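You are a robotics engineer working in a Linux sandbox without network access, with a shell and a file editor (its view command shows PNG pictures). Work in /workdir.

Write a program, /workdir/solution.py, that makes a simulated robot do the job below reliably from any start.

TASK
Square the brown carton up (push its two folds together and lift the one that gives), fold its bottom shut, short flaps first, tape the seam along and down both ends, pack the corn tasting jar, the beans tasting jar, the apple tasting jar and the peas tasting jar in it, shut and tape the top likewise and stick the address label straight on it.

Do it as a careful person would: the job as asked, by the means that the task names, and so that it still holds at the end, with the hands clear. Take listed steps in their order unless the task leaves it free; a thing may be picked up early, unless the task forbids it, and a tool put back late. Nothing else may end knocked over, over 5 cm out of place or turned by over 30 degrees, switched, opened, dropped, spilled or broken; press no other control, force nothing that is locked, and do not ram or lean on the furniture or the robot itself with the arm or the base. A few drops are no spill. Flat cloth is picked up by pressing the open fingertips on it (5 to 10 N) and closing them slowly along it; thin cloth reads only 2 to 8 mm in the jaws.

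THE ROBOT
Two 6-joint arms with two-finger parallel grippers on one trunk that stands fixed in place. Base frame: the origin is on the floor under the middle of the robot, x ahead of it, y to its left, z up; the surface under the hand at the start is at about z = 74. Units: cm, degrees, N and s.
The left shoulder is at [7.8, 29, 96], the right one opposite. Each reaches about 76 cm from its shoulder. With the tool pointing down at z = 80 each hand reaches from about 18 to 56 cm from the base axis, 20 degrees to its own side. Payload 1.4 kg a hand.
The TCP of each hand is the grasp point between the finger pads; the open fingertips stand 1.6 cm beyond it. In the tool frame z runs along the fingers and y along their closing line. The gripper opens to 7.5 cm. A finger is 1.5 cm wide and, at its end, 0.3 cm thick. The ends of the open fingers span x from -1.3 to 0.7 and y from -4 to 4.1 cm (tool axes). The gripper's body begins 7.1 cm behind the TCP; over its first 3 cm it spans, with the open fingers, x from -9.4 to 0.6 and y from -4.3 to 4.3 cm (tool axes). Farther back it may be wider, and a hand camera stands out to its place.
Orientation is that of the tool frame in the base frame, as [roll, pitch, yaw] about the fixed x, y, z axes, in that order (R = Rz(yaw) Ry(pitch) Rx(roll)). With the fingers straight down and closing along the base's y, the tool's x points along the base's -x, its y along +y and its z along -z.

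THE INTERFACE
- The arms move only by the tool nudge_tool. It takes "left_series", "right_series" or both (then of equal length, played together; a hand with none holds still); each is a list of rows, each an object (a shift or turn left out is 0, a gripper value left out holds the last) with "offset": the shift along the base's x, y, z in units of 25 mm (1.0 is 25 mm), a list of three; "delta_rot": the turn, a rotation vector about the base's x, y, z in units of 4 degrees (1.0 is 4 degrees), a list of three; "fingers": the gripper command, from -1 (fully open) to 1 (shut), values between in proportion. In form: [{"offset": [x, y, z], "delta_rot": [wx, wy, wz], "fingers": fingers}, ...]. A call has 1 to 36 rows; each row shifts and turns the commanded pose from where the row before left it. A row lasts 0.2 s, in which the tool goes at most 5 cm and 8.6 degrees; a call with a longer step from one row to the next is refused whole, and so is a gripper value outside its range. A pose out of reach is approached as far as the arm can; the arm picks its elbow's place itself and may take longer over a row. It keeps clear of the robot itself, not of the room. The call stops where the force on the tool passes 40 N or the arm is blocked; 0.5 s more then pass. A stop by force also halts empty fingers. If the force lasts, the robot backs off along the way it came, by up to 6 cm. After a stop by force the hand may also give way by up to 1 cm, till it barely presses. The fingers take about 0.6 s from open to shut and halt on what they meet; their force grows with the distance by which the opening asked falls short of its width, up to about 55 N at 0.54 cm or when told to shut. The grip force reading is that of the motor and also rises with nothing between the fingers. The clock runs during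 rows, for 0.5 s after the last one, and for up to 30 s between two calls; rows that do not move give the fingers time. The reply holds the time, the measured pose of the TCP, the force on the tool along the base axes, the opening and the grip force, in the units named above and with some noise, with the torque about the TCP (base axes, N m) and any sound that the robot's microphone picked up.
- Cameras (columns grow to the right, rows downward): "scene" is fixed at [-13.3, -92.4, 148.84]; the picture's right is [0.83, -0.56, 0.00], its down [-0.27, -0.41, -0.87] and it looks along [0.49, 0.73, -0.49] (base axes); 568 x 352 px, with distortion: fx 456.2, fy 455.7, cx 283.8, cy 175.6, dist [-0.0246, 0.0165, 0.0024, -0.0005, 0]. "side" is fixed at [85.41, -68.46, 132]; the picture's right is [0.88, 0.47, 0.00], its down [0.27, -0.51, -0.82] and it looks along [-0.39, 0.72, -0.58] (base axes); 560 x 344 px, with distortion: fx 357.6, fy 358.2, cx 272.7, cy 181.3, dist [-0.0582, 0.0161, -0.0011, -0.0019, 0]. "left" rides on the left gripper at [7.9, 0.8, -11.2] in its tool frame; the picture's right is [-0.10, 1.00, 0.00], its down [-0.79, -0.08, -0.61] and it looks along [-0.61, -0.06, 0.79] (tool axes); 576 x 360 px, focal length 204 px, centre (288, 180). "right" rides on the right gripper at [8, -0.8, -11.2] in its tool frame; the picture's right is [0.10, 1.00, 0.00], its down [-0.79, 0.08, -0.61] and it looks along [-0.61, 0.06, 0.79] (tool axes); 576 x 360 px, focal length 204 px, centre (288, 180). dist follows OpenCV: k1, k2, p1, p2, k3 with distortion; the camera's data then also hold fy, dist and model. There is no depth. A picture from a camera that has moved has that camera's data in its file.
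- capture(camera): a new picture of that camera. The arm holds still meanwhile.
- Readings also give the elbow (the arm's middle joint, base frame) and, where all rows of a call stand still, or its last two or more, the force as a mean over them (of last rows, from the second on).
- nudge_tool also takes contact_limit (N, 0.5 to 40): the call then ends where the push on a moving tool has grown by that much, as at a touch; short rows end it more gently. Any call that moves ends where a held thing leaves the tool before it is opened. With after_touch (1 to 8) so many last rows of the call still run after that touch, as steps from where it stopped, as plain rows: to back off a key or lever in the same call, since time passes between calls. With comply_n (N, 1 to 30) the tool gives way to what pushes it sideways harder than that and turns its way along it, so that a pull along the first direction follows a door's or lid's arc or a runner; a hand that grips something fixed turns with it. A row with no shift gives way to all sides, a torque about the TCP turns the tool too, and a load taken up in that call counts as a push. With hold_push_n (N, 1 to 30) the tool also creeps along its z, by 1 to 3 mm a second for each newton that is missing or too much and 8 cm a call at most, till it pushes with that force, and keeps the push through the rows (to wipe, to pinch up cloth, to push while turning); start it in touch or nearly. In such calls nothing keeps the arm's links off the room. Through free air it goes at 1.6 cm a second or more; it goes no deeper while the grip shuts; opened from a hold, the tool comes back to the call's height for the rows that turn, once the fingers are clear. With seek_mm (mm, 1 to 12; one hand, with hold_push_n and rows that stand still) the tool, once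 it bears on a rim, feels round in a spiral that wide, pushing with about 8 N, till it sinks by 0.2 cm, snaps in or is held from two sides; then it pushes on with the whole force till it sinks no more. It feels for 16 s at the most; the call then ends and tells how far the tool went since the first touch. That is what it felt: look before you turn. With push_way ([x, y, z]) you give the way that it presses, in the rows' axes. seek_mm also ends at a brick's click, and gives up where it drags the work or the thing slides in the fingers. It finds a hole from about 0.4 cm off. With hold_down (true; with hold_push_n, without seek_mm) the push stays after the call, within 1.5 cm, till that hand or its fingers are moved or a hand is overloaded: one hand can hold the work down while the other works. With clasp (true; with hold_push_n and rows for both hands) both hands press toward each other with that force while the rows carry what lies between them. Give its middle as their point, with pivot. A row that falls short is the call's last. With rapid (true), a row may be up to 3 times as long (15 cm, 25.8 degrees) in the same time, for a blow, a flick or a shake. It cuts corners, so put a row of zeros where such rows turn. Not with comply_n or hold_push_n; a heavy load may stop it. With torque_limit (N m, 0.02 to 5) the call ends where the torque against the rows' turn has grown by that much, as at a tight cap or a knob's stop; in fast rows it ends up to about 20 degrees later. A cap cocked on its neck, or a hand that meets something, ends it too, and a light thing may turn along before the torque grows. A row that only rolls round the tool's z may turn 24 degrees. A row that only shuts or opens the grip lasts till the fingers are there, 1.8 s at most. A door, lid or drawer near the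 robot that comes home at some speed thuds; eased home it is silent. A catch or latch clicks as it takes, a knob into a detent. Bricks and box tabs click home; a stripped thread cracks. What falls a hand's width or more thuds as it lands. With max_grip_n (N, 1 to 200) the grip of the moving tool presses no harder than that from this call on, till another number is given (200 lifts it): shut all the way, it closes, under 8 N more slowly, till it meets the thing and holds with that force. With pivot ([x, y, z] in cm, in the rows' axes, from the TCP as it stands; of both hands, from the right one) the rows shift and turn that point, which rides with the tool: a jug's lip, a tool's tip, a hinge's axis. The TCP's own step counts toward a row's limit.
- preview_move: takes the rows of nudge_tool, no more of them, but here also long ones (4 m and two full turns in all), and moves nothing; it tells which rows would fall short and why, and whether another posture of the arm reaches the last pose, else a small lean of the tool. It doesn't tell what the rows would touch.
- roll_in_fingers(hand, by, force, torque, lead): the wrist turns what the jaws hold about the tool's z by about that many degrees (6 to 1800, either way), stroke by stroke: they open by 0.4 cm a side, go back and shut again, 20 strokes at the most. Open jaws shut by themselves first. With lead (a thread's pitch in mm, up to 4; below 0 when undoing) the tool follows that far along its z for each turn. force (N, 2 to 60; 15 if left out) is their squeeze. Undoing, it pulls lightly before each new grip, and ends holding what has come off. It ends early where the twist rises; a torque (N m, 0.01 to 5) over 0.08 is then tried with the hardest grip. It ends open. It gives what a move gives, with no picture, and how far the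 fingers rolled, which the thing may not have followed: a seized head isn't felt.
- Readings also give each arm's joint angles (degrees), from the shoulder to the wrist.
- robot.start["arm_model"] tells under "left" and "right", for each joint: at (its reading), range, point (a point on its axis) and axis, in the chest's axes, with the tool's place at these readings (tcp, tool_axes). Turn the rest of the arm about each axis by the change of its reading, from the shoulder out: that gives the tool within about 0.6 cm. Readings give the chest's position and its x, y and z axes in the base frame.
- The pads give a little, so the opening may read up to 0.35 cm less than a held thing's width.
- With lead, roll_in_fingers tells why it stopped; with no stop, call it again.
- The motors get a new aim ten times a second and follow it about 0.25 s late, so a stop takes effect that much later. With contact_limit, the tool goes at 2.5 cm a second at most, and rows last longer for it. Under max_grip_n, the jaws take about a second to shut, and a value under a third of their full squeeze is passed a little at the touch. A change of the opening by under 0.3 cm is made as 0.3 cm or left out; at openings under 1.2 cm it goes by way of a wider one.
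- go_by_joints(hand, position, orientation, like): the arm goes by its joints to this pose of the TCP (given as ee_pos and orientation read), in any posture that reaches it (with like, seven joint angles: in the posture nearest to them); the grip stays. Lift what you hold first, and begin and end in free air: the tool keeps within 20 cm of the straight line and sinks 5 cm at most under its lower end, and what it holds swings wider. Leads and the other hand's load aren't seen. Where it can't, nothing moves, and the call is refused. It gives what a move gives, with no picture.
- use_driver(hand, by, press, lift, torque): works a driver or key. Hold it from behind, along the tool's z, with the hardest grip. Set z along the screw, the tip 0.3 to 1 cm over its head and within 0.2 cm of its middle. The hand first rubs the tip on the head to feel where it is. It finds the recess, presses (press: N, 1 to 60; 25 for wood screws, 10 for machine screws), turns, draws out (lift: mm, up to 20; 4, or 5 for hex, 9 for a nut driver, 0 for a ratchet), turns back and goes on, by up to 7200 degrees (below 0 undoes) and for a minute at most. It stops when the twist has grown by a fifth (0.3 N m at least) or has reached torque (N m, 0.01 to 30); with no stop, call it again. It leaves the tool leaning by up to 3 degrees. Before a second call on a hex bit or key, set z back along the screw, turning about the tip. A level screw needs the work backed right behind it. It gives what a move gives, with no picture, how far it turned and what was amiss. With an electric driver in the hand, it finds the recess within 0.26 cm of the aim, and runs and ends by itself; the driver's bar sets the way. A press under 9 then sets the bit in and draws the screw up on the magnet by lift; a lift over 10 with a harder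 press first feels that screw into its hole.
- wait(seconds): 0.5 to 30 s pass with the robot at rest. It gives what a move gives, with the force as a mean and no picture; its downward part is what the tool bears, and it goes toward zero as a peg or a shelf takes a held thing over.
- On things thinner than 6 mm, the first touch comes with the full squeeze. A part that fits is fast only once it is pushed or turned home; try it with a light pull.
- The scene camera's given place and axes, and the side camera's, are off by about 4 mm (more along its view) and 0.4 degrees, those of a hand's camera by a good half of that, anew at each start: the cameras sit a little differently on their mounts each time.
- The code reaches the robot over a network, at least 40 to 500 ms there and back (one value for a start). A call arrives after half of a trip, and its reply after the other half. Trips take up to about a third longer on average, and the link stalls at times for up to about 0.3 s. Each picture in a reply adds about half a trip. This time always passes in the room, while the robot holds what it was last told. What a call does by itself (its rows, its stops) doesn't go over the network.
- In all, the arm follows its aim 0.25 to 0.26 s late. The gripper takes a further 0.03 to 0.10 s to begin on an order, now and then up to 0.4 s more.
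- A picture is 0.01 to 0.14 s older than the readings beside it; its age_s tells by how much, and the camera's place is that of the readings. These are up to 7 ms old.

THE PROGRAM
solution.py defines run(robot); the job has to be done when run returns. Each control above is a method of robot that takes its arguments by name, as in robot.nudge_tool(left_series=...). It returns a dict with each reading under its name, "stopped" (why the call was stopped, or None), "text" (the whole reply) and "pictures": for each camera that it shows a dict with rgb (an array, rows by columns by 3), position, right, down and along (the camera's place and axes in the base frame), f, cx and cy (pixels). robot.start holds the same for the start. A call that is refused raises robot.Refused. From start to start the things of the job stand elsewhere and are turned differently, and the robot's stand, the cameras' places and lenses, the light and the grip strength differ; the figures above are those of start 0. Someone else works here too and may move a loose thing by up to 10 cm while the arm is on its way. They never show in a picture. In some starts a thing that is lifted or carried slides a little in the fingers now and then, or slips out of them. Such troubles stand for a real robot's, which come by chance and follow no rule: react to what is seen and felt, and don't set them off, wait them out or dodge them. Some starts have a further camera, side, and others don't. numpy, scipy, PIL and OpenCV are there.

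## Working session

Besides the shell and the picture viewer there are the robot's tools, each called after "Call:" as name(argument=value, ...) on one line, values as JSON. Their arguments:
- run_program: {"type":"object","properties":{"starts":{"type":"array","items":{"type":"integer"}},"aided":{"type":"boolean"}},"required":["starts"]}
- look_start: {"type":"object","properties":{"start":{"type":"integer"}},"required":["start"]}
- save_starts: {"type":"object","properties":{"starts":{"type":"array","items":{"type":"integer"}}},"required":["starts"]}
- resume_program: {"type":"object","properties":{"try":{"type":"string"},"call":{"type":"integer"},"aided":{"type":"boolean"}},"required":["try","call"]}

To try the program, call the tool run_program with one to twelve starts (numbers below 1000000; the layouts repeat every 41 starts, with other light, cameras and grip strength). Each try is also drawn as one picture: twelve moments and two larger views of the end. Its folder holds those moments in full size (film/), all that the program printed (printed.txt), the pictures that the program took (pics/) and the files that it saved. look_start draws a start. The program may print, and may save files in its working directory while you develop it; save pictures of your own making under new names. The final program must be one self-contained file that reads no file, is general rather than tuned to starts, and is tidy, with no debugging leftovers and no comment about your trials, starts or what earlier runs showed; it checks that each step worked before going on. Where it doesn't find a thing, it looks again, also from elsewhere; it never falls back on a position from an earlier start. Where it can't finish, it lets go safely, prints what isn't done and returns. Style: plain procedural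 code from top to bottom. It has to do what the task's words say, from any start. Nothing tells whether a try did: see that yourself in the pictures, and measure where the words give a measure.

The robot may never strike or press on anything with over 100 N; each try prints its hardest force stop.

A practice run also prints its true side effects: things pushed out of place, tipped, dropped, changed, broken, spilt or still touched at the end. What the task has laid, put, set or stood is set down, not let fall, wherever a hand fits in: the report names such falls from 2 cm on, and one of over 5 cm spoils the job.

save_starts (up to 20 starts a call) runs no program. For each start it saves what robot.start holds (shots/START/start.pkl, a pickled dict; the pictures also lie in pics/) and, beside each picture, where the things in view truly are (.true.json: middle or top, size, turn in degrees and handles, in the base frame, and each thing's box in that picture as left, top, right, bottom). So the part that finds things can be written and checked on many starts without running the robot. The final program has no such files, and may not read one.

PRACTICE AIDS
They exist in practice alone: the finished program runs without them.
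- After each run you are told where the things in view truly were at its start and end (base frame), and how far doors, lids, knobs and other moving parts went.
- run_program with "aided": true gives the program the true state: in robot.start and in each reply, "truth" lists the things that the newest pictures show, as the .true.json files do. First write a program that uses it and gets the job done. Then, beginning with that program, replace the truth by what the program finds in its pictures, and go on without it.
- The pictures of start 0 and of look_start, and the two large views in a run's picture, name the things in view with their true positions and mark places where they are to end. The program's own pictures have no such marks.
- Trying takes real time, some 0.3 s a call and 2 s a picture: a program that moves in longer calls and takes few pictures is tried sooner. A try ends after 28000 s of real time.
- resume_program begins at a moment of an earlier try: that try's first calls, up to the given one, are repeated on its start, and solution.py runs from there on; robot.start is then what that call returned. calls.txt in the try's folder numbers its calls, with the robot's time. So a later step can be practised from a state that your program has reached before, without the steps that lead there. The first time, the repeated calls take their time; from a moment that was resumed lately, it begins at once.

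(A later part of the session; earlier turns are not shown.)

```bash
cd /workdir && cat src/p1_arm.py
```

```text
"""Makes up the carton, packs the four jars in it, tapes it shut and labels it.

Lengths are in cm, angles in degrees, forces in N and torques in N m.
"""
import re
from collections import namedtuple
from itertools import combinations, product

import cv2
import numpy as np
from scipy.ndimage import gaussian_filter1d, maximum_filter1d
from scipy.sparse.csgraph import dijkstra
from scipy.spatial.transform import Rotation

DEG = np.pi / 180
X, Y, Z = np.eye(3)
TABLE = 74.0
WIDE = 7.5
HINGE = (4.18, 4.57)    # from the carton's middle to the hinges of its short and its long flaps
FLAP = 6.85
JARS = ('corn', 'beans', 'apple', 'peas')
HANDS = ('left', 'right')
SIDE = {'left': -1, 'right': 1}
OTHER = {'left': 'right', 'right': 'left'}
SHOULDER = {'left': np.array([6, 30, 96.0]), 'right': np.array([6, -30, 96.0])}
UPPER_ARM, FOREARM, WRIST, HAND, HAND_OFFSET = 26.405, 25.22, 7.40, 16.63, 4.41
LOW = np.array([-148, -88, 2, -88, 2, -118.0])
HIGH = np.array([173, 118, 175, 88, 178, 118.0])
SERVO_GIVE = 1 / np.array([5, 5, 5, 0.33, 0.35, 0.21])      # degrees per N m that the readings show
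LINK_GIVE = np.array([0.04, 0.04, 0.04, 0.45, 0.5, 0.5])    # degrees per N m that they do not show
PARK = {'left': np.array([6, -10, 115, 55, 90, 0.0]), 'right': np.array([-20, -10, 115, 55, 90, 0.0])}

# A waypoint: the true pose of the TCP, the force and torque that it exerts, and the jaws' opening.
Way = namedtuple('Way', 'p R push gap')

RNG = np.random.default_rng(0)
LINK = {}       # the robot and its newest readings
SENT = {}       # per hand, the pose that the robot was last told
AIM = {}        # per hand, the waypoint that this stands for
HELD = {}       # per hand, the weight and the shape of what it carries
FAULT = {'left': np.zeros(17), 'right': np.zeros(17), 'scene': np.zeros(6), 'side': np.zeros(6)}
PLACE = {}      # where the things are
CARTON = {}     # how the carton stands, and its state: x, y, yaw, corner angle and the open end's four folds
SOLID = {}      # the boxes that they fill


# ---------------------------------------------------------------- geometry

def dot(a, b):
    return (a * b).sum(-1)


def norm(a):
    return np.sqrt(dot(a, a))


def unit(a):
    return a / (norm(a)[..., None] + 1e-9)


def spin(axis, angle):
    a = np.asarray(angle)[..., None, None] * DEG
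    K = np.array([[0, -axis[2], axis[1]], [axis[2], 0, -axis[0]], [-axis[1], axis[0], 0]])
    return np.eye(3) + np.sin(a) * K + (1 - np.cos(a)) * (K @ K)


def heading(yaw):
    return np.array([np.cos(yaw * DEG), np.sin(yaw * DEG), 0])


def bearing(v):
    return np.arctan2(v[1], v[0]) / DEG


def wrap(angle, period=360):
    return (angle + period / 2) % period - period / 2


def level(p, z):
    return np.array([p[0], p[1], z])


def tool(yaw=0, lean=0, roll=0):
    """Fingers down, rolled about the vertical, leaned to point ahead, and headed by yaw."""
    return spin(Z, yaw) @ spin(Y, -lean) @ spin(Z, roll) * [-1, 1, -1]


def way(p, R, gap, force=(0, 0, 0), at=None):
    p = np.asarray(p, float)
    torque = np.zeros(3) if at is None else np.cross(at - p, force) / 100
    return Way(p, R, np.concatenate([force, torque]), gap)


def shifted(w, by=0, gap=None):
    """The waypoint moved, and no longer pushing."""
    return way(w.p + by, w.R, w.gap if gap is None else gap)


def stack(ways):
    return Way(*[np.array(field, float) for field in zip(*ways)])


# ---------------------------------------------------------------- kinematics

def joints_for(hand, p, R):
    """The joint angles for a pose, and by how many degrees the elbow is short of its full stretch."""
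    s, x, z = SIDE[hand], R[..., 0], R[..., 2]
    d = p - HAND * z - HAND_OFFSET * x - SHOULDER[hand]
    out = unit(d * [1, 1, 0])
    across = np.cross(Z, out)
    sideways = dot(z, across)
    flat = unit(z - across * sideways[..., None])
    d = d - WRIST * flat
    r, up = dot(d, out) - 2, d[..., 2]
    span = np.hypot(r, up)
    bend = np.arccos(np.clip((span ** 2 - UPPER_ARM ** 2 - FOREARM ** 2) / (2 * UPPER_ARM * FOREARM), -1, 1))
    lift = np.arctan2(r, up) - np.arctan2(FOREARM * np.sin(bend), UPPER_ARM + FOREARM * np.cos(bend))
    bend = bend + 13.75 * DEG
    pitch = np.arctan2(dot(flat, out), flat[..., 2]) % (2 * np.pi)
    x0 = np.cross(across, flat)
    q = [s * np.arctan2(out[..., 1], out[..., 0]), lift, bend, pitch - lift - bend,
         np.pi / 2 - s * np.arcsin(np.clip(sideways, -1, 1)), s * np.arctan2(dot(x, np.cross(z, x0)), dot(x, x0))]
    return np.stack(q, -1) / DEG, (UPPER_ARM + FOREARM - 0.25 - span) * 8


def frames(hand, q):
    """The TCP, the tool's axes, and each joint's axis and a point on it."""
    s = SIDE[hand]
    A = spin(Z, s * q[..., 0])
    across = A[..., 1]
    shoulder = SHOULDER[hand] + 2 * A[..., 0]
    elbow = shoulder + UPPER_ARM * (A @ spin(Y, q[..., 1]))[..., 2]
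    cuff = elbow + FOREARM * (A @ spin(Y, q[..., 1] + q[..., 2] - 13.75))[..., 2]
    B = A @ spin(Y, q[..., 1] + q[..., 2] + q[..., 3])
    wrist = cuff + WRIST * B[..., 2]
    R = B @ spin(X, s * (q[..., 4] - 90)) @ spin(Z, s * q[..., 5])
    axes = np.stack([s * A[..., 2], across, across, across, s * B[..., 0], s * R[..., 2]], -2)
    points = np.stack([shoulder - 2 * A[..., 0], shoulder, elbow, cuff, wrist, wrist], -2)
    return wrist + HAND * R[..., 2] + HAND_OFFSET * R[..., 0], R, axes, points


def joint_torques(hand, q, push):
    """The joint torques that go into the push and into carrying what the hand holds."""
    p, R, axes, points = frames(hand, q)
    force, torque = push[..., :3], push[..., 3:]
    if hand in HELD:
        weight = HELD[hand]['weight'] * Z
        force, torque = force + weight, torque + np.cross(R @ HELD[hand]['middle'], weight) / 100
    return dot(axes, np.cross(p[..., None, :] - points, force[..., None, :]) / 100 + torque[..., None, :])


def misreading(hand, q, fault):
    """True minus read joint angles: the encoders' offsets and the sag under the arm's own weight."""
    _, R, axes, points = frames(hand, q)
    middles = (points[..., 1:5, :] + points[..., 2:6, :]) / 2
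    middles = np.concatenate([middles, (points[..., 5, :] + 7 * R[..., 2])[..., None, :]], -2)
    borne = np.triu(np.ones((6, 6)))[:, 1:] * [11.8, 9.8, 4.4, 3.4, 5.9]
    torque = dot(axes, np.cross(borne @ middles - borne.sum(1)[:, None] * points, -Z)) / 100
    give = np.array([0, 0.04, 0.02, 0.5, 1.3, 0]) + fault[..., 15:17] @ np.eye(6)[3:5]
    return fault[..., :6] + give * torque


def commanded(hand, w):
    """For waypoints: the joint angles to ask for, the true ones, and the degrees left to the arm's limits."""
    q, stretch = joints_for(hand, w.p - FAULT[hand][12:15], w.R)
    asked = q - misreading(hand, q, FAULT[hand]) + (SERVO_GIVE + LINK_GIVE) * joint_torques(hand, q, w.push)
    spare = np.minimum(np.minimum(asked, q) - LOW, HIGH - np.maximum(asked, q)).min(-1)
    return asked, q, np.minimum(spare, stretch)


def reading(hand, name):
    return np.array(LINK['now'][hand + '_' + name], float)


def read_pose(hand):
    return reading(hand, 'ee_pos'), Rotation.from_euler('xyz', reading(hand, 'orientation'), degrees=True).as_matrix()


def true_joints(hand):
    q = joints_for(hand, *read_pose(hand))[0]
    strain = (joints_for(hand, *SENT[hand])[0] - q) / SERVO_GIVE
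    return q + misreading(hand, q, FAULT[hand]) - LINK_GIVE * strain


def way_at(hand, q, gap):
    p, R = frames(hand, q)[:2]
    return way(p + FAULT[hand][12:15], R, gap)


def here(hand):
    """Where the hand truly is."""
    return way_at(hand, true_joints(hand), AIM[hand].gap if hand in AIM else WIDE)


def take_as_aim(hand):
    SENT[hand] = read_pose(hand)
    AIM[hand] = here(hand)


# ---------------------------------------------------------------- clearance

FINGER_BALLS = [(-0.3, 0.2, 0.9, 0.7), (-0.6, 0.3, -0.5, 1.0), (-0.2, 0.6, -2.2, 0.8), (-3.4, 0.6, -2.2, 1.1),
                (-0.3, 1.0, -4.2, 1.1), (-2.8, 1.0, -4.2, 1.2), (-5.4, 1.0, -4.2, 1.2), (-0.6, 1.3, -6.2, 1.3),
                (-4.4, 1.3, -6.2, 1.3), (-7.6, 1.3, -6.2, 1.3)]
# Balls that fill the hand, fingertips first: centre in the tool's axes, radius, and the finger they ride on.
HAND_BALLS = np.array([(x, s * y, z, r, s) for x, y, z, r in FINGER_BALLS for s in (1, -1)]
                      + [(x, y, -8.6, 1.6, 0) for x in (-0.9, -4.4, -7.9) for y in (-3, 0, 3)]
                      + [(-4.4, 0, -12.5, 3.3, 0), (-4.4, 0, -16.6, 3.8, 0), (2, 0, -11.2, 0.9, 0),
                         (5, 0, -11.2, 1.1, 0), (7.9, 0, -11.2, 2.0, 0)])


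def box(middle, half, axes=np.eye(3)):
    return np.asarray(middle, float), np.asarray(half, float), axes


BODY = [box([4, 0, 82], [12.2, 44, 5.6]), box([-4, 0, 115], [3.5, 3.5, 30])]


def solids(*without):
    return [b for name, boxes in SOLID.items() if name not in without for b in boxes]


def distance(points, boxes):
    least = np.full(points.shape[:-1], 99.0)
    for middle, half, axes in boxes:
        e = np.abs((points - middle) @ axes) - half
        least = np.minimum(least, norm(np.maximum(e, 0)) + np.minimum(e.max(-1), 0))
    return least


def arm_balls(hand, q, gap):
    """Centres and radii of balls that fill the hand, its load and the arm, and their room to the robot."""
    p, R, axes, points = frames(hand, q)
    balls = np.concatenate([HAND_BALLS, HELD[hand]['balls']]) if hand in HELD else HAND_BALLS
    local = balls[:, :3] + np.asarray(gap)[..., None, None] / 2 * balls[:, 4:] * Y
    tip = p[..., None, :] + local @ np.swapaxes(R, -1, -2)
    shoulder, elbow, cuff, wrist = (points[..., k:k + 1, :] for k in (1, 2, 3, 4))
    upper = shoulder + (elbow - shoulder) * np.linspace(-0.2, 0.8, 6)[:, None]
    own = (norm(tip[..., None, :] - upper[..., None, :5, :]).min(-1) - balls[:, 3] - 4).min(-1)
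    crook = elbow + 6 * unit(np.cross(cuff - elbow, axes[..., 1:2, :]))
    forearm = cuff + (crook - cuff) * np.linspace(0, 1, 5)[:, None]
    centres = np.concatenate([tip, wrist - 6 * SIDE[hand] * axes[..., 4:5, :], forearm, elbow, upper[..., 2:, :]], -2)
    radii = np.r_[balls[:, 3], [3.8] * 11]
    own = np.minimum(own, (distance(centres, BODY) - radii).min(-1))
    return centres + FAULT[hand][12:15], radii, own


def between(a, b):
    """The room between the two arms' balls; the robot keeps its thick links farther apart than its hands."""
    (ca, ra), (cb, rb) = ((centres, radii + 1.5 * (radii > 3.5)) for centres, radii, *_ in (a, b))
    square = dot(ca, ca)[..., :, None] + dot(cb, cb)[..., None, :] - 2 * ca @ np.swapaxes(cb, -1, -2)
    return (np.sqrt(np.maximum(square, 0)) - ra[:, None] - rb).min((-1, -2))


def room(hand, plans, boxes, near=(), other=None, tips=4):
    """For each plan (a list of waypoints), the least room that it leaves; five degrees of joint range count as 1.

    The fingertips may touch the boxes in near, which holds a list of them for each waypoint or one for all;
    other holds the other hand's waypoints.
    """
    w = stack([stack(plan) for plan in plans])
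    _, q, spare = commanded(hand, w)
    centres, radii, own = arm_balls(hand, q, w.gap)
    least = np.minimum(np.minimum(spare / 5, own), (distance(centres, boxes) - radii).min(-1))
    for k, touched in enumerate(near):
        part = slice(None) if len(near) == 1 else k
        gaps = distance(centres[:, part, tips:], touched) - radii[tips:]
        least[:, part] = np.minimum(least[:, part], gaps.min(-1) + 0.8)
    if other is not None:
        o = stack(other)
        theirs = arm_balls(OTHER[hand], commanded(OTHER[hand], o)[1], o.gap)
        least = np.minimum(least, between((centres, radii), theirs) - 0.8)
    return least.min(1)


def choose(hand, plan, options, boxes, cost=None, enough=1.5, **around):
    """The option whose plan leaves enough room at the least cost, and the room that it leaves."""
    options = list(options)
    rooms = np.concatenate([room(hand, [plan(*o) for o in options[k:k + 200]], boxes, **around)
                            for k in range(0, len(options), 200)])
    costs = np.array([cost(*o) for o in options]) if cost else 0
    best = np.argmax(np.minimum(rooms, enough) + 0.05 * rooms - costs)
    return options[best], rooms[best]


# ---------------------------------------------------------------- motion

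def need(condition, trouble):
    if not condition:
        raise RuntimeError(trouble)


def blend(a, b, count):
    turn = Rotation.from_matrix(b.R @ a.R.T).as_rotvec()
    return [Way(a.p + t * (b.p - a.p), Rotation.from_rotvec(t * turn).as_matrix() @ a.R,
                a.push + t * (b.push - a.push), b.gap) for t in np.arange(1, count + 1) / count]


def strides(p, R):
    turns = Rotation.from_matrix(R[1:] @ np.swapaxes(R[:-1], 1, 2)).as_rotvec(degrees=True)
    return np.diff(p, axis=0), turns


def send(tracks, jolts=1, **limits):
    """Plays one waypoint a row for each hand, going on after so many stops; True if it does not get to the end."""
    poses, finer = {}, 1
    for hand, track in tracks.items():
        asked, _, spare = commanded(hand, stack(track))
        need(spare.min() > -6, 'a place is out of the %s hand\'s reach' % hand)
        p, R = frames(hand, np.clip(asked, LOW, HIGH))[:2]
        poses[hand] = np.concatenate([[SENT[hand][0]], p]), np.concatenate([[SENT[hand][1]], R])
        shifts, turns = strides(*poses[hand])
        finer = max(finer, int(max(norm(shifts).max() / 4.9, norm(turns).max() / 8.5)) + 1)
    count = max(1, 36 // finer)
    for first in range(0, len(track), count):
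        series = {}
        for hand, (p, R) in poses.items():
            p, R, part = p[first:first + count + 1], R[first:first + count + 1], tracks[hand][first:first + count]
            series[hand + '_series'] = [
                {'offset': (shift / 2.5 / finer).tolist(), 'delta_rot': (turn / 4 / finer).tolist(),
                 'fingers': float(1 - 2 * w.gap / WIDE)}
                for shift, turn, w in zip(*strides(p, R), part) for _ in range(finer)]
            SENT[hand], AIM[hand] = (p[-1], R[-1]), part[-1]
        reply = LINK['now'] = LINK['robot'].nudge_tool(**series, **limits)
        stopped, barred = reply['stopped'], 'would meet' in reply['text']
        short = max(norm(read_pose(hand)[0] - SENT[hand][0]) for hand in tracks)
        for hand in tracks:
            if stopped or barred or hand + ' hand out of reach' in reply['text']:
                take_as_aim(hand)
        if stopped and jolts > 0 and not any(hand in HELD for hand in tracks):
            done = first + (int(re.search(r'row (\d+)', stopped + ' row 1').group(1)) - 1) // finer
            return send({hand: track[done:] for hand, track in tracks.items()}, jolts - 1, **limits)
        if stopped or barred and short > 2.5:
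            return True
    return False


def move(ways, step=3.0, turn=7.5):
    """Moves the hands straight through their waypoints, which they reach at the same moments."""
    tracks = {hand: [AIM[hand]] for hand in ways}
    for targets in zip(*ways.values()):
        count = 1
        for hand, target in zip(ways, targets):
            shift, angle = strides(*frames(hand, commanded(hand, stack([tracks[hand][-1], target]))[0])[:2])
            count = max(count, int(np.ceil(max(norm(shift[0]) / step, norm(angle[0]) / turn))))
        for hand, target in zip(ways, targets):
            tracks[hand] += blend(tracks[hand][-1], target, count)
    need(not send({hand: track[1:] for hand, track in tracks.items()}), 'a move was cut short')


def go(hand, *ways, **pace):
    move({hand: ways}, **pace)


def set_jaws(hand, gap, rows=3, **limits):
    """Opens or shuts the jaws and returns their opening."""
    send({hand: [AIM[hand]._replace(gap=gap)] * rows}, **limits)
    return float(reading(hand, 'grip_width'))


def gap_on_way(hand, q, goal):
    """The jaws keep their opening for the first half of a way."""
    p = frames(hand, q)[0] + FAULT[hand][12:15]
    return np.where(norm(p - AIM[hand].p) < norm(p - goal.p) - 0.1, AIM[hand].gap, goal.gap)


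def route(hand, goal, boxes):
    """Joint angles to pass on a free way to the goal, found on a random roadmap; None if there is none."""
    ends = commanded(hand, stack([AIM[hand], goal]))[1]
    theirs = arm_balls(OTHER[hand], true_joints(OTHER[hand]), AIM[OTHER[hand]].gap)
    end_points = frames(hand, ends)[0]
    lever = np.array([0.7, 0.7, 0.6, 0.4, 0.35, 0.25])

    def free(q):
        centres, radii, own = arm_balls(hand, q, gap_on_way(hand, q, goal))
        around = np.minimum((distance(centres, boxes) - radii).min(-1), between((centres, radii), theirs) - 1)
        return np.minimum(around, own)

    def spare(q):
        wanted = (end_room + 0.15 * norm(frames(hand, q)[0][:, None] - end_points)).min(1)
        return free(q) - np.minimum(wanted, 2) + 0.3

    end_room = free(ends)
    if between(arm_balls(hand, ends[1], goal.gap), theirs) < 0.5:
        return None
    for count, spread in ((0, 0), (80, 12), (160, 22), (240, 35)):
        t = np.clip(RNG.uniform(-0.4, 1.4, (count, 1)), 0, 1)
        scatter = RNG.normal(0, spread, (count, 6)) * RNG.uniform(0.2, 1.2, (count, 1))
        extra = np.clip(ends[0] + t * (ends[1] - ends[0]) + scatter, LOW + [6, 6, 28, 6, 6, 6], HIGH - 6)
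        nodes = np.concatenate([ends, extra[spare(extra) > 0][:70]]) if count else ends
        length = norm((nodes[:, None] - nodes) * lever) + 3
        checked = np.zeros(length.shape, bool)
        for _ in range(250):
            total, before = dijkstra(length, indices=1, return_predecessors=True)
            if not np.isfinite(total[0]):
                break
            path = [0]
            while path[-1] != 1:
                path.append(before[path[-1]])
            for a, b in zip(path, path[1:]):
                if not checked[a, b] and spare(np.linspace(nodes[a], nodes[b], int(length[a, b] / 1.5))).min() < 0:
                    length[a, b] = length[b, a] = 0
                    break
                checked[a, b] = checked[b, a] = True
            else:
                return nodes[path]
    return None


def travel(hand, goal, without=(), step=4.2, turn=7.5):
    """Takes the hand through free air to the goal, round everything that is known."""
    need(commanded(hand, goal)[2] > -4, 'a place is out of the %s hand\'s reach' % hand)
    path, other = route(hand, goal, solids(*without)), OTHER[hand]
    if path is None and not AIM[other].push.any() and norm(AIM[other].p - way_at(other, PARK[other], 0).p) > 2:
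        park(other)
        path = route(hand, goal, solids(*without))
    need(path is not None, 'the %s hand finds no free way' % hand)
    track = []
    for a, b in zip(path, path[1:]):
        shifts, turns = strides(*frames(hand, np.linspace(a, b, 21))[:2])
        rows = np.r_[0, np.cumsum(np.maximum(norm(shifts) / step, norm(turns) / turn) + 1e-6)]
        times = np.interp(np.linspace(0, rows[-1], int(rows[-1]) + 2)[1:], rows, np.linspace(0, 1, 21))
        track += [way_at(hand, q, gap_on_way(hand, q, goal)) for q in a + np.outer(times, b - a)]
    need(not send({hand: track}), 'a move was cut short')
    if hand not in HELD and norm(read_pose(hand)[0] - SENT[hand][0]) > 0.7:
        take_as_aim(hand)
    if norm(AIM[hand].p - goal.p) > 0.3:
        go(hand, goal)


def park(hand):
    travel(hand, way_at(hand, PARK[hand], AIM[hand].gap))


def hold(hand, w, weight, middle, centres, radius):
    """Notes what the hand has taken: its weight and balls that fill it, as they lie with the hand at waypoint w."""
    local = (np.asarray(centres) - w.p) @ w.R
    HELD[hand] = {'home': w, 'weight': weight, 'middle': (middle - w.p) @ w.R,
                  'balls': np.c_[local, np.broadcast_to(radius, len(local)), np.zeros(len(local))]}


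def pause(seconds):
    count = int(np.ceil(seconds / 30))
    for _ in range(count):
        LINK['now'] = LINK['robot'].wait(seconds=seconds / count)


def heard(sound):
    return sum(line.count(sound) for line in LINK['now']['text'].split('\n') if line.startswith('heard'))
```

```bash
cd /workdir && cat src/p4_find.py
```

```text
# ---------------------------------------------------------------- finding the things

# Joint angles from which the hands' cameras cover the table with the wrists turned every way.
SURVEY = {
    'left': [(5, 5, 100, 80, 80, 35), (45, 50, 55, 60, 100, 80), (75, -5, 120, 10, 120, 90),
             (60, 5, 130, 60, 125, -50), (40, 15, 130, -25, 95, -70), (5, 0, 120, 10, 55, -90),
             (70, 50, 45, 55, 110, -95), (65, 50, 50, 70, 130, -90), (45, 40, 70, 70, 120, -90),
             (25, 30, 90, 82, 95, -50)],
    'right': [(-25, 0, 125, 50, 55, -50), (-15, 20, 70, 70, 90, -85), (15, 25, 115, 65, 130, -55),
              (35, 35, 75, 80, 130, -80), (60, 0, 95, 80, 115, -105), (60, 30, 110, -20, 125, -95),
              (40, 25, 120, -40, 125, 100), (40, 45, 70, 45, 55, 105), (45, 35, 85, 75, 70, 100),
              (-15, 15, 105, 70, 65, 95)]}
GRAIN = 0.4     # of the grids on which things are searched for


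def plan_view(views, middle, reach):
    """A grid on the level round the middle, and the median tone that the views show there, less the table's."""
    axes = [np.arange(-r, r, GRAIN) for r in np.broadcast_to(reach, 2)]
    grid = middle + np.stack(np.meshgrid(*axes, 0, indexing='ij'), -1)[:, :, 0]
    layers = []
    for view in views:
        pixels, ahead = project(view, grid), depth(view, grid)
        seen = (ahead > 3) & (sample(view['clear'], pixels) > 990) & (unit(view['at'] - grid)[..., 2] > 0.4)
        layers.append(np.where(seen[..., None], sample(view['tone'], pixels) - LINK['wood'][view['camera']], 99))
    layers = np.sort(layers, axis=0)
    count = (layers < 99).sum(0, keepdims=True)
    median = sum(np.take_along_axis(layers, k // 2, 0)[0] for k in (np.maximum(count - 1, 0), count)) / 2
    return grid, np.where(count[0] > 0, median, 0)


def learn_wood(views):
    """Notes the tone that the table has in each camera."""
    LINK['wood'] = {camera: np.zeros(3) for camera in FAULT}
    for camera in LINK['cameras']:
        tone = plan_view([v for v in views if v['camera'] == camera], np.array([50, -10, TABLE]), (18, 50))[1]
        tone = tone[tone.any(-1)]
        redness = np.argsort(tone[:, 1])
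        LINK['wood'][camera] = np.median(tone[redness[len(tone) // 2:]], axis=0)


def within(u, v, half_u, half_v):
    return (np.abs(u) < half_u) & (np.abs(v) < half_v)


def carton_shape(shear, flaps):
    """The carton about its middle, its long side along x; the flaps' folds are given for +z, then for -z."""
    a, b = 9.5 * X, 6.75 * heading(shear)
    corners, edges, faces = [a - b, a + b, b - a, -a - b, a - b], [], []
    for k, (p, q) in enumerate(zip(corners, corners[1:])):
        along, half, count = unit(q - p), HINGE[k % 2], 5 + 2 * (k % 2)
        out = np.cross(along, Z)
        faces.append([p + 0.175 * out - half * Z, q - p, 2 * half * Z])
        edges += [pieces([c + 0.35 * out - half * Z, c + 0.35 * out + half * Z], 3) for c in (p, q)]
        for up, fold in ((Z, flaps[k] * DEG), (-Z, flaps[k + 4] * DEG)):
            reach, skin = FLAP * (np.cos(fold) * up - np.sin(fold) * out), 0.175 * (np.cos(fold) * out + np.sin(fold) * up)
            ends = np.array([p + 0.15 * along, q - 0.15 * along]) + 0.175 * out + half * up
            rim = np.array([ends[0], ends[0] + reach, ends[1] + reach, ends[1]])
            faces.append([ends[0], ends[1] - ends[0], reach])
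            edges += [pieces(rim + skin, [3, count, 3]), pieces(rim - skin, [3, count, 3]), pieces(ends + skin, count)]
    return np.concatenate(edges), np.array(faces)


Kind = namedtuple('Kind', 'height sign pattern reach yaws shape boxes')
KINDS = {
    'flat carton': Kind(
        75.0, lambda light, red, yellow: np.interp(red, [-0.6, -0.4, -0.17, -0.05], [0, 1, 1, -0.5]) * (light > -0.4),
        lambda u, v: (within(u, v, 16.4, 11.2), within(u, v, 18.4, 13.2)), 23, range(-160, 20, 4),
        placed(carton_shape(2, np.zeros(8)), 74.585 * Z, spin(X, 90)), [((0, 0, 74.6), (16.5, 11.4, 0.6))]),
    'board': Kind(
        74.8, lambda light, red, yellow: np.clip(-red, 0.4, 0.9) * (light > -0.6),
        lambda u, v: (within(u, v, 9, 8.5), within(u, v, 11, 10.5)), 16, range(0, 180, 5),
        block((0, 0, 74.4), (9, 8.5, 0.4)), [((0, 0, 74.4), (9, 8.5, 0.4))]),
    'jar': Kind(
        81.0, lambda light, red, yellow: 0.5 * np.clip(light, -0.2, 1) - yellow,
        lambda u, v: (np.hypot(u, v) < 1.8, np.abs(np.hypot(u, v) - 2.5) < 0.4), 4, [0],
        joined([ring(81 * Z, 1.75), ring(81 * Z, 2.15), ring(80.8 * Z, 2.5)]), [((0, 0, 77.5), (2.5, 2.5, 3.5))]),
    'label': Kind(
        81.5, lambda light, red, yellow: light,
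        lambda u, v: (within(u, v, 5, 3), within(u - 3, v, 5.5, 5.8)), 11, range(-60, 61, 5),
        joined([block((0, 0, 81.5), (5, 3, 0.01)), block((3.55, 0, 77.6), (5.5, 6, 3.6))]),
        [((3.3, 0, 77.7), (5.9, 6, 3.75))]),
    'gun': Kind(
        78.8, lambda light, red, yellow: np.clip(red - yellow, 0.3, 1.3),
        lambda u, v: ((np.hypot(u - 3.9, v - 1) < 3.5) | within(u + 9, v + 1.9, 5.5, 1),
                      (np.hypot(u - 3.9, v - 1) < 6.5) | within(u + 9, v + 1.9, 8, 4)), 19, range(-60, 61, 4),
        joined([ring((3.7, 0.9, 79.2), 3.82), ring((3.7, 0.9, 79.2), 5.53), block((-8.8, -1.85, 76.3), (6.45, 1, 2))]),
        [((3.9, 1, 76.9), (5.3, 5.3, 2.9)), ((11, -3, 76.9), (4.4, 3.3, 2.9)), ((-8, -1.9, 76), (7.4, 1.3, 2.2))]),
    'corner': Kind(
        TABLE, lambda light, red, yellow: np.clip(red, -0.6, 0),
        lambda u, v: (within(u - 20, v + 2, 20, 2) | within(u - 2, v + 30, 2, 30),
                      within(u - 18, v, 22, 4) | within(u, v + 28, 4, 32)), 61, range(-14, 15, 2),
        (pieces([(40, 0, TABLE), (0, 0, TABLE), (0, -100, TABLE)], [8, 25]), np.zeros((0, 3, 3))), []),
}


def footing(place):
    """Where a jar's shape begins: lower if it stands off the board."""
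    return level(place, -0.8 * ('board' in SOLID and distance(level(place, 74.4), SOLID['board']) > 0))


def shape_at(kind, place):
    return placed(KINDS[kind].shape, footing(place) if kind == 'jar' else level(place, 0), spin(Z, place[2]))


def search(views, kind, middle, reach, taken=()):
    """Roughly where (x, y, yaw) near the middle the sign of this kind of thing stands out most in its pattern."""
    height, sign, pattern, size, yaws = KINDS[kind][:5]
    grid, tone = plan_view(views, level(middle, height), np.add(reach, size))
    values, rim = sign(*np.moveaxis(tone, -1, 0)).astype(np.float32), int(size / GRAIN)
    cells = grid[:2 * rim + 1, :2 * rim + 1] - grid[rim, rim]
    places = grid[rim:-rim, rim:-rim, :2].reshape(-1, 2)
    barred = sum(norm(places - place[:2]) < 4 for place in taken)
    found = []
    for yaw in yaws:
        inside, around = pattern(cells @ heading(yaw), cells @ heading(yaw + 90))
        around = around & ~inside
        weights = (inside / inside.sum() - around / around.sum()).astype(np.float32)
        match = cv2.matchTemplate(values, weights, cv2.TM_CCORR).ravel() - 9 * barred
        found.append((match.max(), *places[match.argmax()], yaw))
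    return np.array(max(found)[1:])


def settle(views, kind, place):
    """Exactly where it lies, and how well its edges agree."""
    spread = [0.6, 0.6, 0 if kind == 'jar' else 3]
    turns = {'flat carton': (0, 180), 'gun': (-9, 0, 9)}.get(kind, (0,))
    place, score = max((fit(views, lambda x: shape_at(kind, x), place + turn * Z, spread, (1, 0.3)) for turn in turns),
                       key=lambda result: result[1])
    points = shape_at(kind, place)[0].mean(1)
    framed = np.any([(sample(v['clear'], project(v, points)) > 0) & (depth(v, points) > 3) for v in views], axis=0)
    return place, score * min(1, framed.mean() / 0.75) ** 2


def locate(views, kind, middle, reach, taken=(), tries=3):
    """The best fitting of the likeliest few places, and its score."""
    taken, found = list(taken), []
    for _ in range(tries):
        taken.append(search(views, kind, middle, reach, taken))
        found.append(settle(views, kind, taken[-1]))
        if found[-1][1] > 0.36:
            break
    return max(found, key=lambda result: result[1])


def calibrate(views, matches, things):
    """Refines the faults by the edges of things (kind, place) whose sizes and heights are known."""
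    def middles(x):
        return np.concatenate([shape_at(kind, place)[0].mean(1) for (kind, _), place in zip(things, x.reshape(-1, 3))])

    def misfit(x):
        points = middles(x)
        off = [(dot(project(v, points[seen]), normal) - found) / v['focus'][0] / DEG for v, seen, normal, found in marks]
        return np.concatenate([mismatch(views, matches)] + off)

    x = np.concatenate([place for _, place in things])
    for span, tolerances in ((8, (0.8, 0.5, 0.3, 0.3)), (4, (0.3, 0.2, 0.15, 0.15)), (3, (0.15, 0.12, 0.12, 0.12))):
        shape = joined([shape_at(kind, place) for (kind, _), place in zip(things, x.reshape(-1, 3))])
        marks, offsets = [], np.arange(-span, span + 1)
        for view in views:
            seen, normal, strength = profiles(view, shape, span)
            peak = offsets[np.argmax(strength * np.exp(-(offsets / span) ** 2), axis=1)]
            strength = strength * (np.abs(offsets - peak[:, None]) < 2) + 1e-9
            found = dot(project(view, shape[0][seen].mean(1)), normal) + strength @ offsets / strength.sum(1)
            sharp = strength.max(1) > 0.2
            marks.append((view, seen[sharp], normal[sharp], found[sharp]))
        x = adjust(views, misfit, tolerances, x, [1, 1, 3] * len(things))
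    return x.reshape(-1, 3)


def placard_box(views, matches):
    """The leaning placard at the back of the table, from the spots on it that two pictures show."""
    at, (a, b) = sight_lines(views, matches)
    across = np.cross(b, np.cross(a, b))
    spots = at[0] + a * (dot(at[1] - at[0], across) / (dot(a, across) + 1e-9))[:, None] - TABLE * Z
    sure = (np.abs(mismatch(views, matches)) < 0.15) & (norm(across) > 0.15)
    spots = spots[sure & (np.abs(spots - [80, -20, 17]) < [32, 45, 11]).all(1)]
    need(len(spots) > 10, 'the back of the table is not seen')
    found = []
    for yaw in range(-45, 46):
        local = spots @ spin(Z, yaw) @ spin(Y, 31)
        close = np.exp(-((local[:, :1] - local[:, 0]) / 0.6) ** 2)
        found.append((close.sum(1).max(), yaw, local[close[close.sum(1).argmax()] > 0.2]))
    _, yaw, local = max(found)
    axes, (low, high) = spin(Z, yaw) @ spin(Y, 31), np.percentile(local[:, 1], [2, 98])
    plane = np.median(local[:, 0])
    middle = [plane + 3, (low + high) / 2, plane * np.tan(31 * DEG) + 15]
    return box(axes @ middle + TABLE * Z, [3, max(22.5, 41 - (high - low) / 2), 16], axes)


def survey():
    SOLID['table'] = [box([60, 0, TABLE - 10], [60, 120, 10])]
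    SOLID['wall'] = [box([50, 48, 100], [80, 10, 60])]
    SOLID['unknown'] = [box([60, 0, 78], [60, 120, 5]), box([80, 0, 90], [22, 120, 18])]
    views = []
    park('right')
    for hand in HANDS:
        for q in SURVEY[hand]:
            travel(hand, way_at(hand, np.array(q, float), WIDE))
            views.append(look(hand))
        park(hand)
    del SOLID['unknown']
    return views + fixed_views()


def kind_of(name):
    return 'jar' if name in JARS else name


def note(name, place):
    axes = spin(Z, place[2])
    PLACE[name] = np.array(place, float)
    SOLID[name] = [box(level(place, 0) + axes @ middle, half, axes) for middle, half in KINDS[kind_of(name)].boxes]


def name_jars(views, places):
    """The places in the order of JARS: peas are greenest, beans reddest, and corn is yellower than apple."""
    tones = [plan_view(views, level(place, TABLE + 2.5), 1.4)[1].mean((0, 1)) for place in places]
    peas, *rest, beans = sorted(range(4), key=lambda k: tones[k][1])
    apple, corn = sorted(rest, key=lambda k: tones[k][2])
    return [places[k] for k in (corn, beans, apple, peas)]


def find_things(views):
    matches = match_features(views)
    adjust(views, lambda _: mismatch(views, matches), (3, 3, 2, 1.5, 1, 0.7, 0.5, 0.35, 0.25, 0.2) + (0.15,) * 5)
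    learn_wood(views)
    things = []
    for kind, middle, reach in (('corner', (23, 54), 20), ('flat carton', (43, -18), 24), ('label', (54, 12), 22),
                                ('gun', (45, -48), 19), ('board', (37, 16), (16, 22))):
        place, score = locate(views, kind, middle, reach)
        need(score > 0.25 or kind in ('corner', 'board'), 'the %s is not found' % kind)
        things.append((kind, place))
    board, jars = things[-1][1], []
    for _ in JARS:
        place, score = locate(views, 'jar', board, 15, jars, tries=6)
        need(score > 0.2, 'a jar is not found')
        jars.append(place)
    corner, *places = calibrate(views, matches, things + [('jar', place) for place in name_jars(views, jars)])
    for name, place in zip(('flat carton', 'label', 'gun', 'board') + JARS, places):
        note(name, place)
    PLACE['corner'], axes = corner, spin(Z, corner[2])
    SOLID['wall'] = [box(level(corner, 100) + 9 * axes[:, 1], [100, 10, 60], axes)]
    SOLID['placard'] = [placard_box(views, matches)]


def on_table(points):
    """How far the points lie behind the table's front edge."""
    return (points - level(PLACE['corner'], 0)) @ heading(PLACE['corner'][2])


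def glance(hand, target, far=28, turn=0):
    """A picture of the target from the hand's camera, from a place so far off and turned round it."""
    ahead, now = bearing(target - SHOULDER[hand]) + turn, AIM[hand]

    def plan(side, slope, roll):
        R = tool(ahead + side, 72 - slope, roll)
        return [way(target - R @ ([7.9, 0, -11.2] + far * spin(Y, -22) @ Z), R, now.gap if hand in HELD else WIDE)]

    def cost(side, slope, roll):
        return (abs(side) + abs(slope - 55) + abs(roll) / 2) / 100

    best, _ = choose(hand, plan, product((-40, -20, 0, 20, 40), (30, 42, 55, 68), (-40, 0, 40)), solids(), cost,
                     enough=3, other=[AIM[OTHER[hand]]])
    travel(hand, plan(*best)[0])
    return look(hand)


def look_again(name, hand):
    """Finds a thing anew, first from where the hand is, and returns how far it has moved."""
    kind, before = kind_of(name), PLACE[name]
    taken = [PLACE[jar] for jar in JARS if jar != name and jar in PLACE and kind == 'jar']
    views = [look(hand)] + (fixed_views() if kind == 'flat carton' else [])
    for turn in (0, 35, -35, None):
        place, score = settle(views, kind, before)
        if score < 0.36:
            place, score = locate(views, kind, before, 13, taken)
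        if score > (0.34 if turn == 0 else 0.28):
            note(name, place)
            return norm((place - before) * [1, 1, 0.2])
        need(turn is not None, 'the %s is lost from sight' % kind)
        views = [glance(hand, level(before, KINDS[kind].height), 32, turn)] + (fixed_views() if turn == 0 else views)


def approach(hand, plan, moved):
    """Goes to the first waypoint of the plan till a look from there shows its thing unmoved; returns the plan."""
    for _ in range(4):
        travel(hand, plan()[0])
        if moved(hand) < 1.5:
            ways = plan()
            travel(hand, ways[0])
            return ways
    need(False, 'a thing does not stay where it is')


# How the carton may stand: its tilt, the height of its middle and the fold of the flaps at its other end.
STANCES = {'lying': (spin(X, 90), 81.1, 0), 'on legs': (np.eye(3), 85.35, 0),
           'on end': (spin(Y, -90), 83.85, 90), 'upright': (np.eye(3), 78.7, 90)}


def carton_frame(state=None, stance=None):
    """The carton's middle and axes; x runs along its long side, z out of the end that is being worked on."""
    state, stance = CARTON['state'] if state is None else state, stance or CARTON['stance']
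    tilt, height, _ = STANCES[stance]
    sunk = 6.75 * (1 - np.sin(state[3] * DEG)) * (stance == 'lying')
    return level(state, height - sunk), spin(Z, state[2]) @ tilt


def carton_model(state):
    return placed(carton_shape(state[3], np.r_[state[4:], [STANCES[CARTON['stance']][2]] * 4]), *carton_frame(state))


def carton_boxes(state):
    return [box(corner + (a + b) / 2, [norm(a) / 2, norm(b) / 2, 0.2], unit(np.array([a, b, np.cross(a, b)])).T)
            for corner, a, b in carton_model(np.asarray(state, float))[1]]


def note_carton(state, stance=None):
    CARTON.update(state=np.array(state, float), stance=stance or CARTON['stance'])
    SOLID['carton'] = carton_boxes(CARTON['state'])


def see_carton(hand, loose=1.0, folds=6, views=None):
    """Measures the carton, which may be loose cm and its folds so many degrees off; returns how far it has moved.

    If the views leave doubt, the hand, unless that is None, looks again from elsewhere.
    """
    before = CARTON['state']
    spread = np.r_[loose, loose, 4 * loose, 2 + 2 * loose, np.broadcast_to(folds, 4)]
    views = views or [glance(hand, carton_frame()[0])] + fixed_views()
    for turn, yaws in ((20, [0]), (-40, [0, -28, 28]), (50, [0, -28, 28, -60, 60]), (None, [0, -15, 15, -45, 45, 90])):
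        state, score = fit(views, carton_model, before, spread)
        if score < 0.38:
            starts = [before + np.r_[r * heading(a) + yaw * Z, np.zeros(5)]
                      for r, step in ((0, 360), (4.5, 60), (9, 36)) for a in range(0, 360, step) for yaw in yaws]
            rough = [fit(views, carton_model, start, np.r_[2, 2, 10, 3, spread[4:]], (1, 0.3)) for start in starts]
            other = fit(views, carton_model, max(rough, key=lambda result: result[1])[0], spread)
            state, score = other if other[1] > score + 0.03 else (state, score)
        if score > (0.37 if hand and turn == 20 else 0.33 if hand else 0.26):
            note_carton(state)
            return norm(state[:2] - before[:2]) + abs(state[2] - before[2]) / 6
        need(hand and turn, 'the carton is not as it should be')
        views = [glance(hand, carton_frame()[0], 32, turn)] + fixed_views() + views[:1]


def see_from_here(hand, folds=6):
    return see_carton(hand, 0.7, folds, [look(camera) for camera in HANDS] + fixed_views())


def connect(robot):
    LINK.update(robot=robot, now=robot.start, cameras=list(robot.start['pictures']))
    for hand in HANDS:
        take_as_aim(hand)
```

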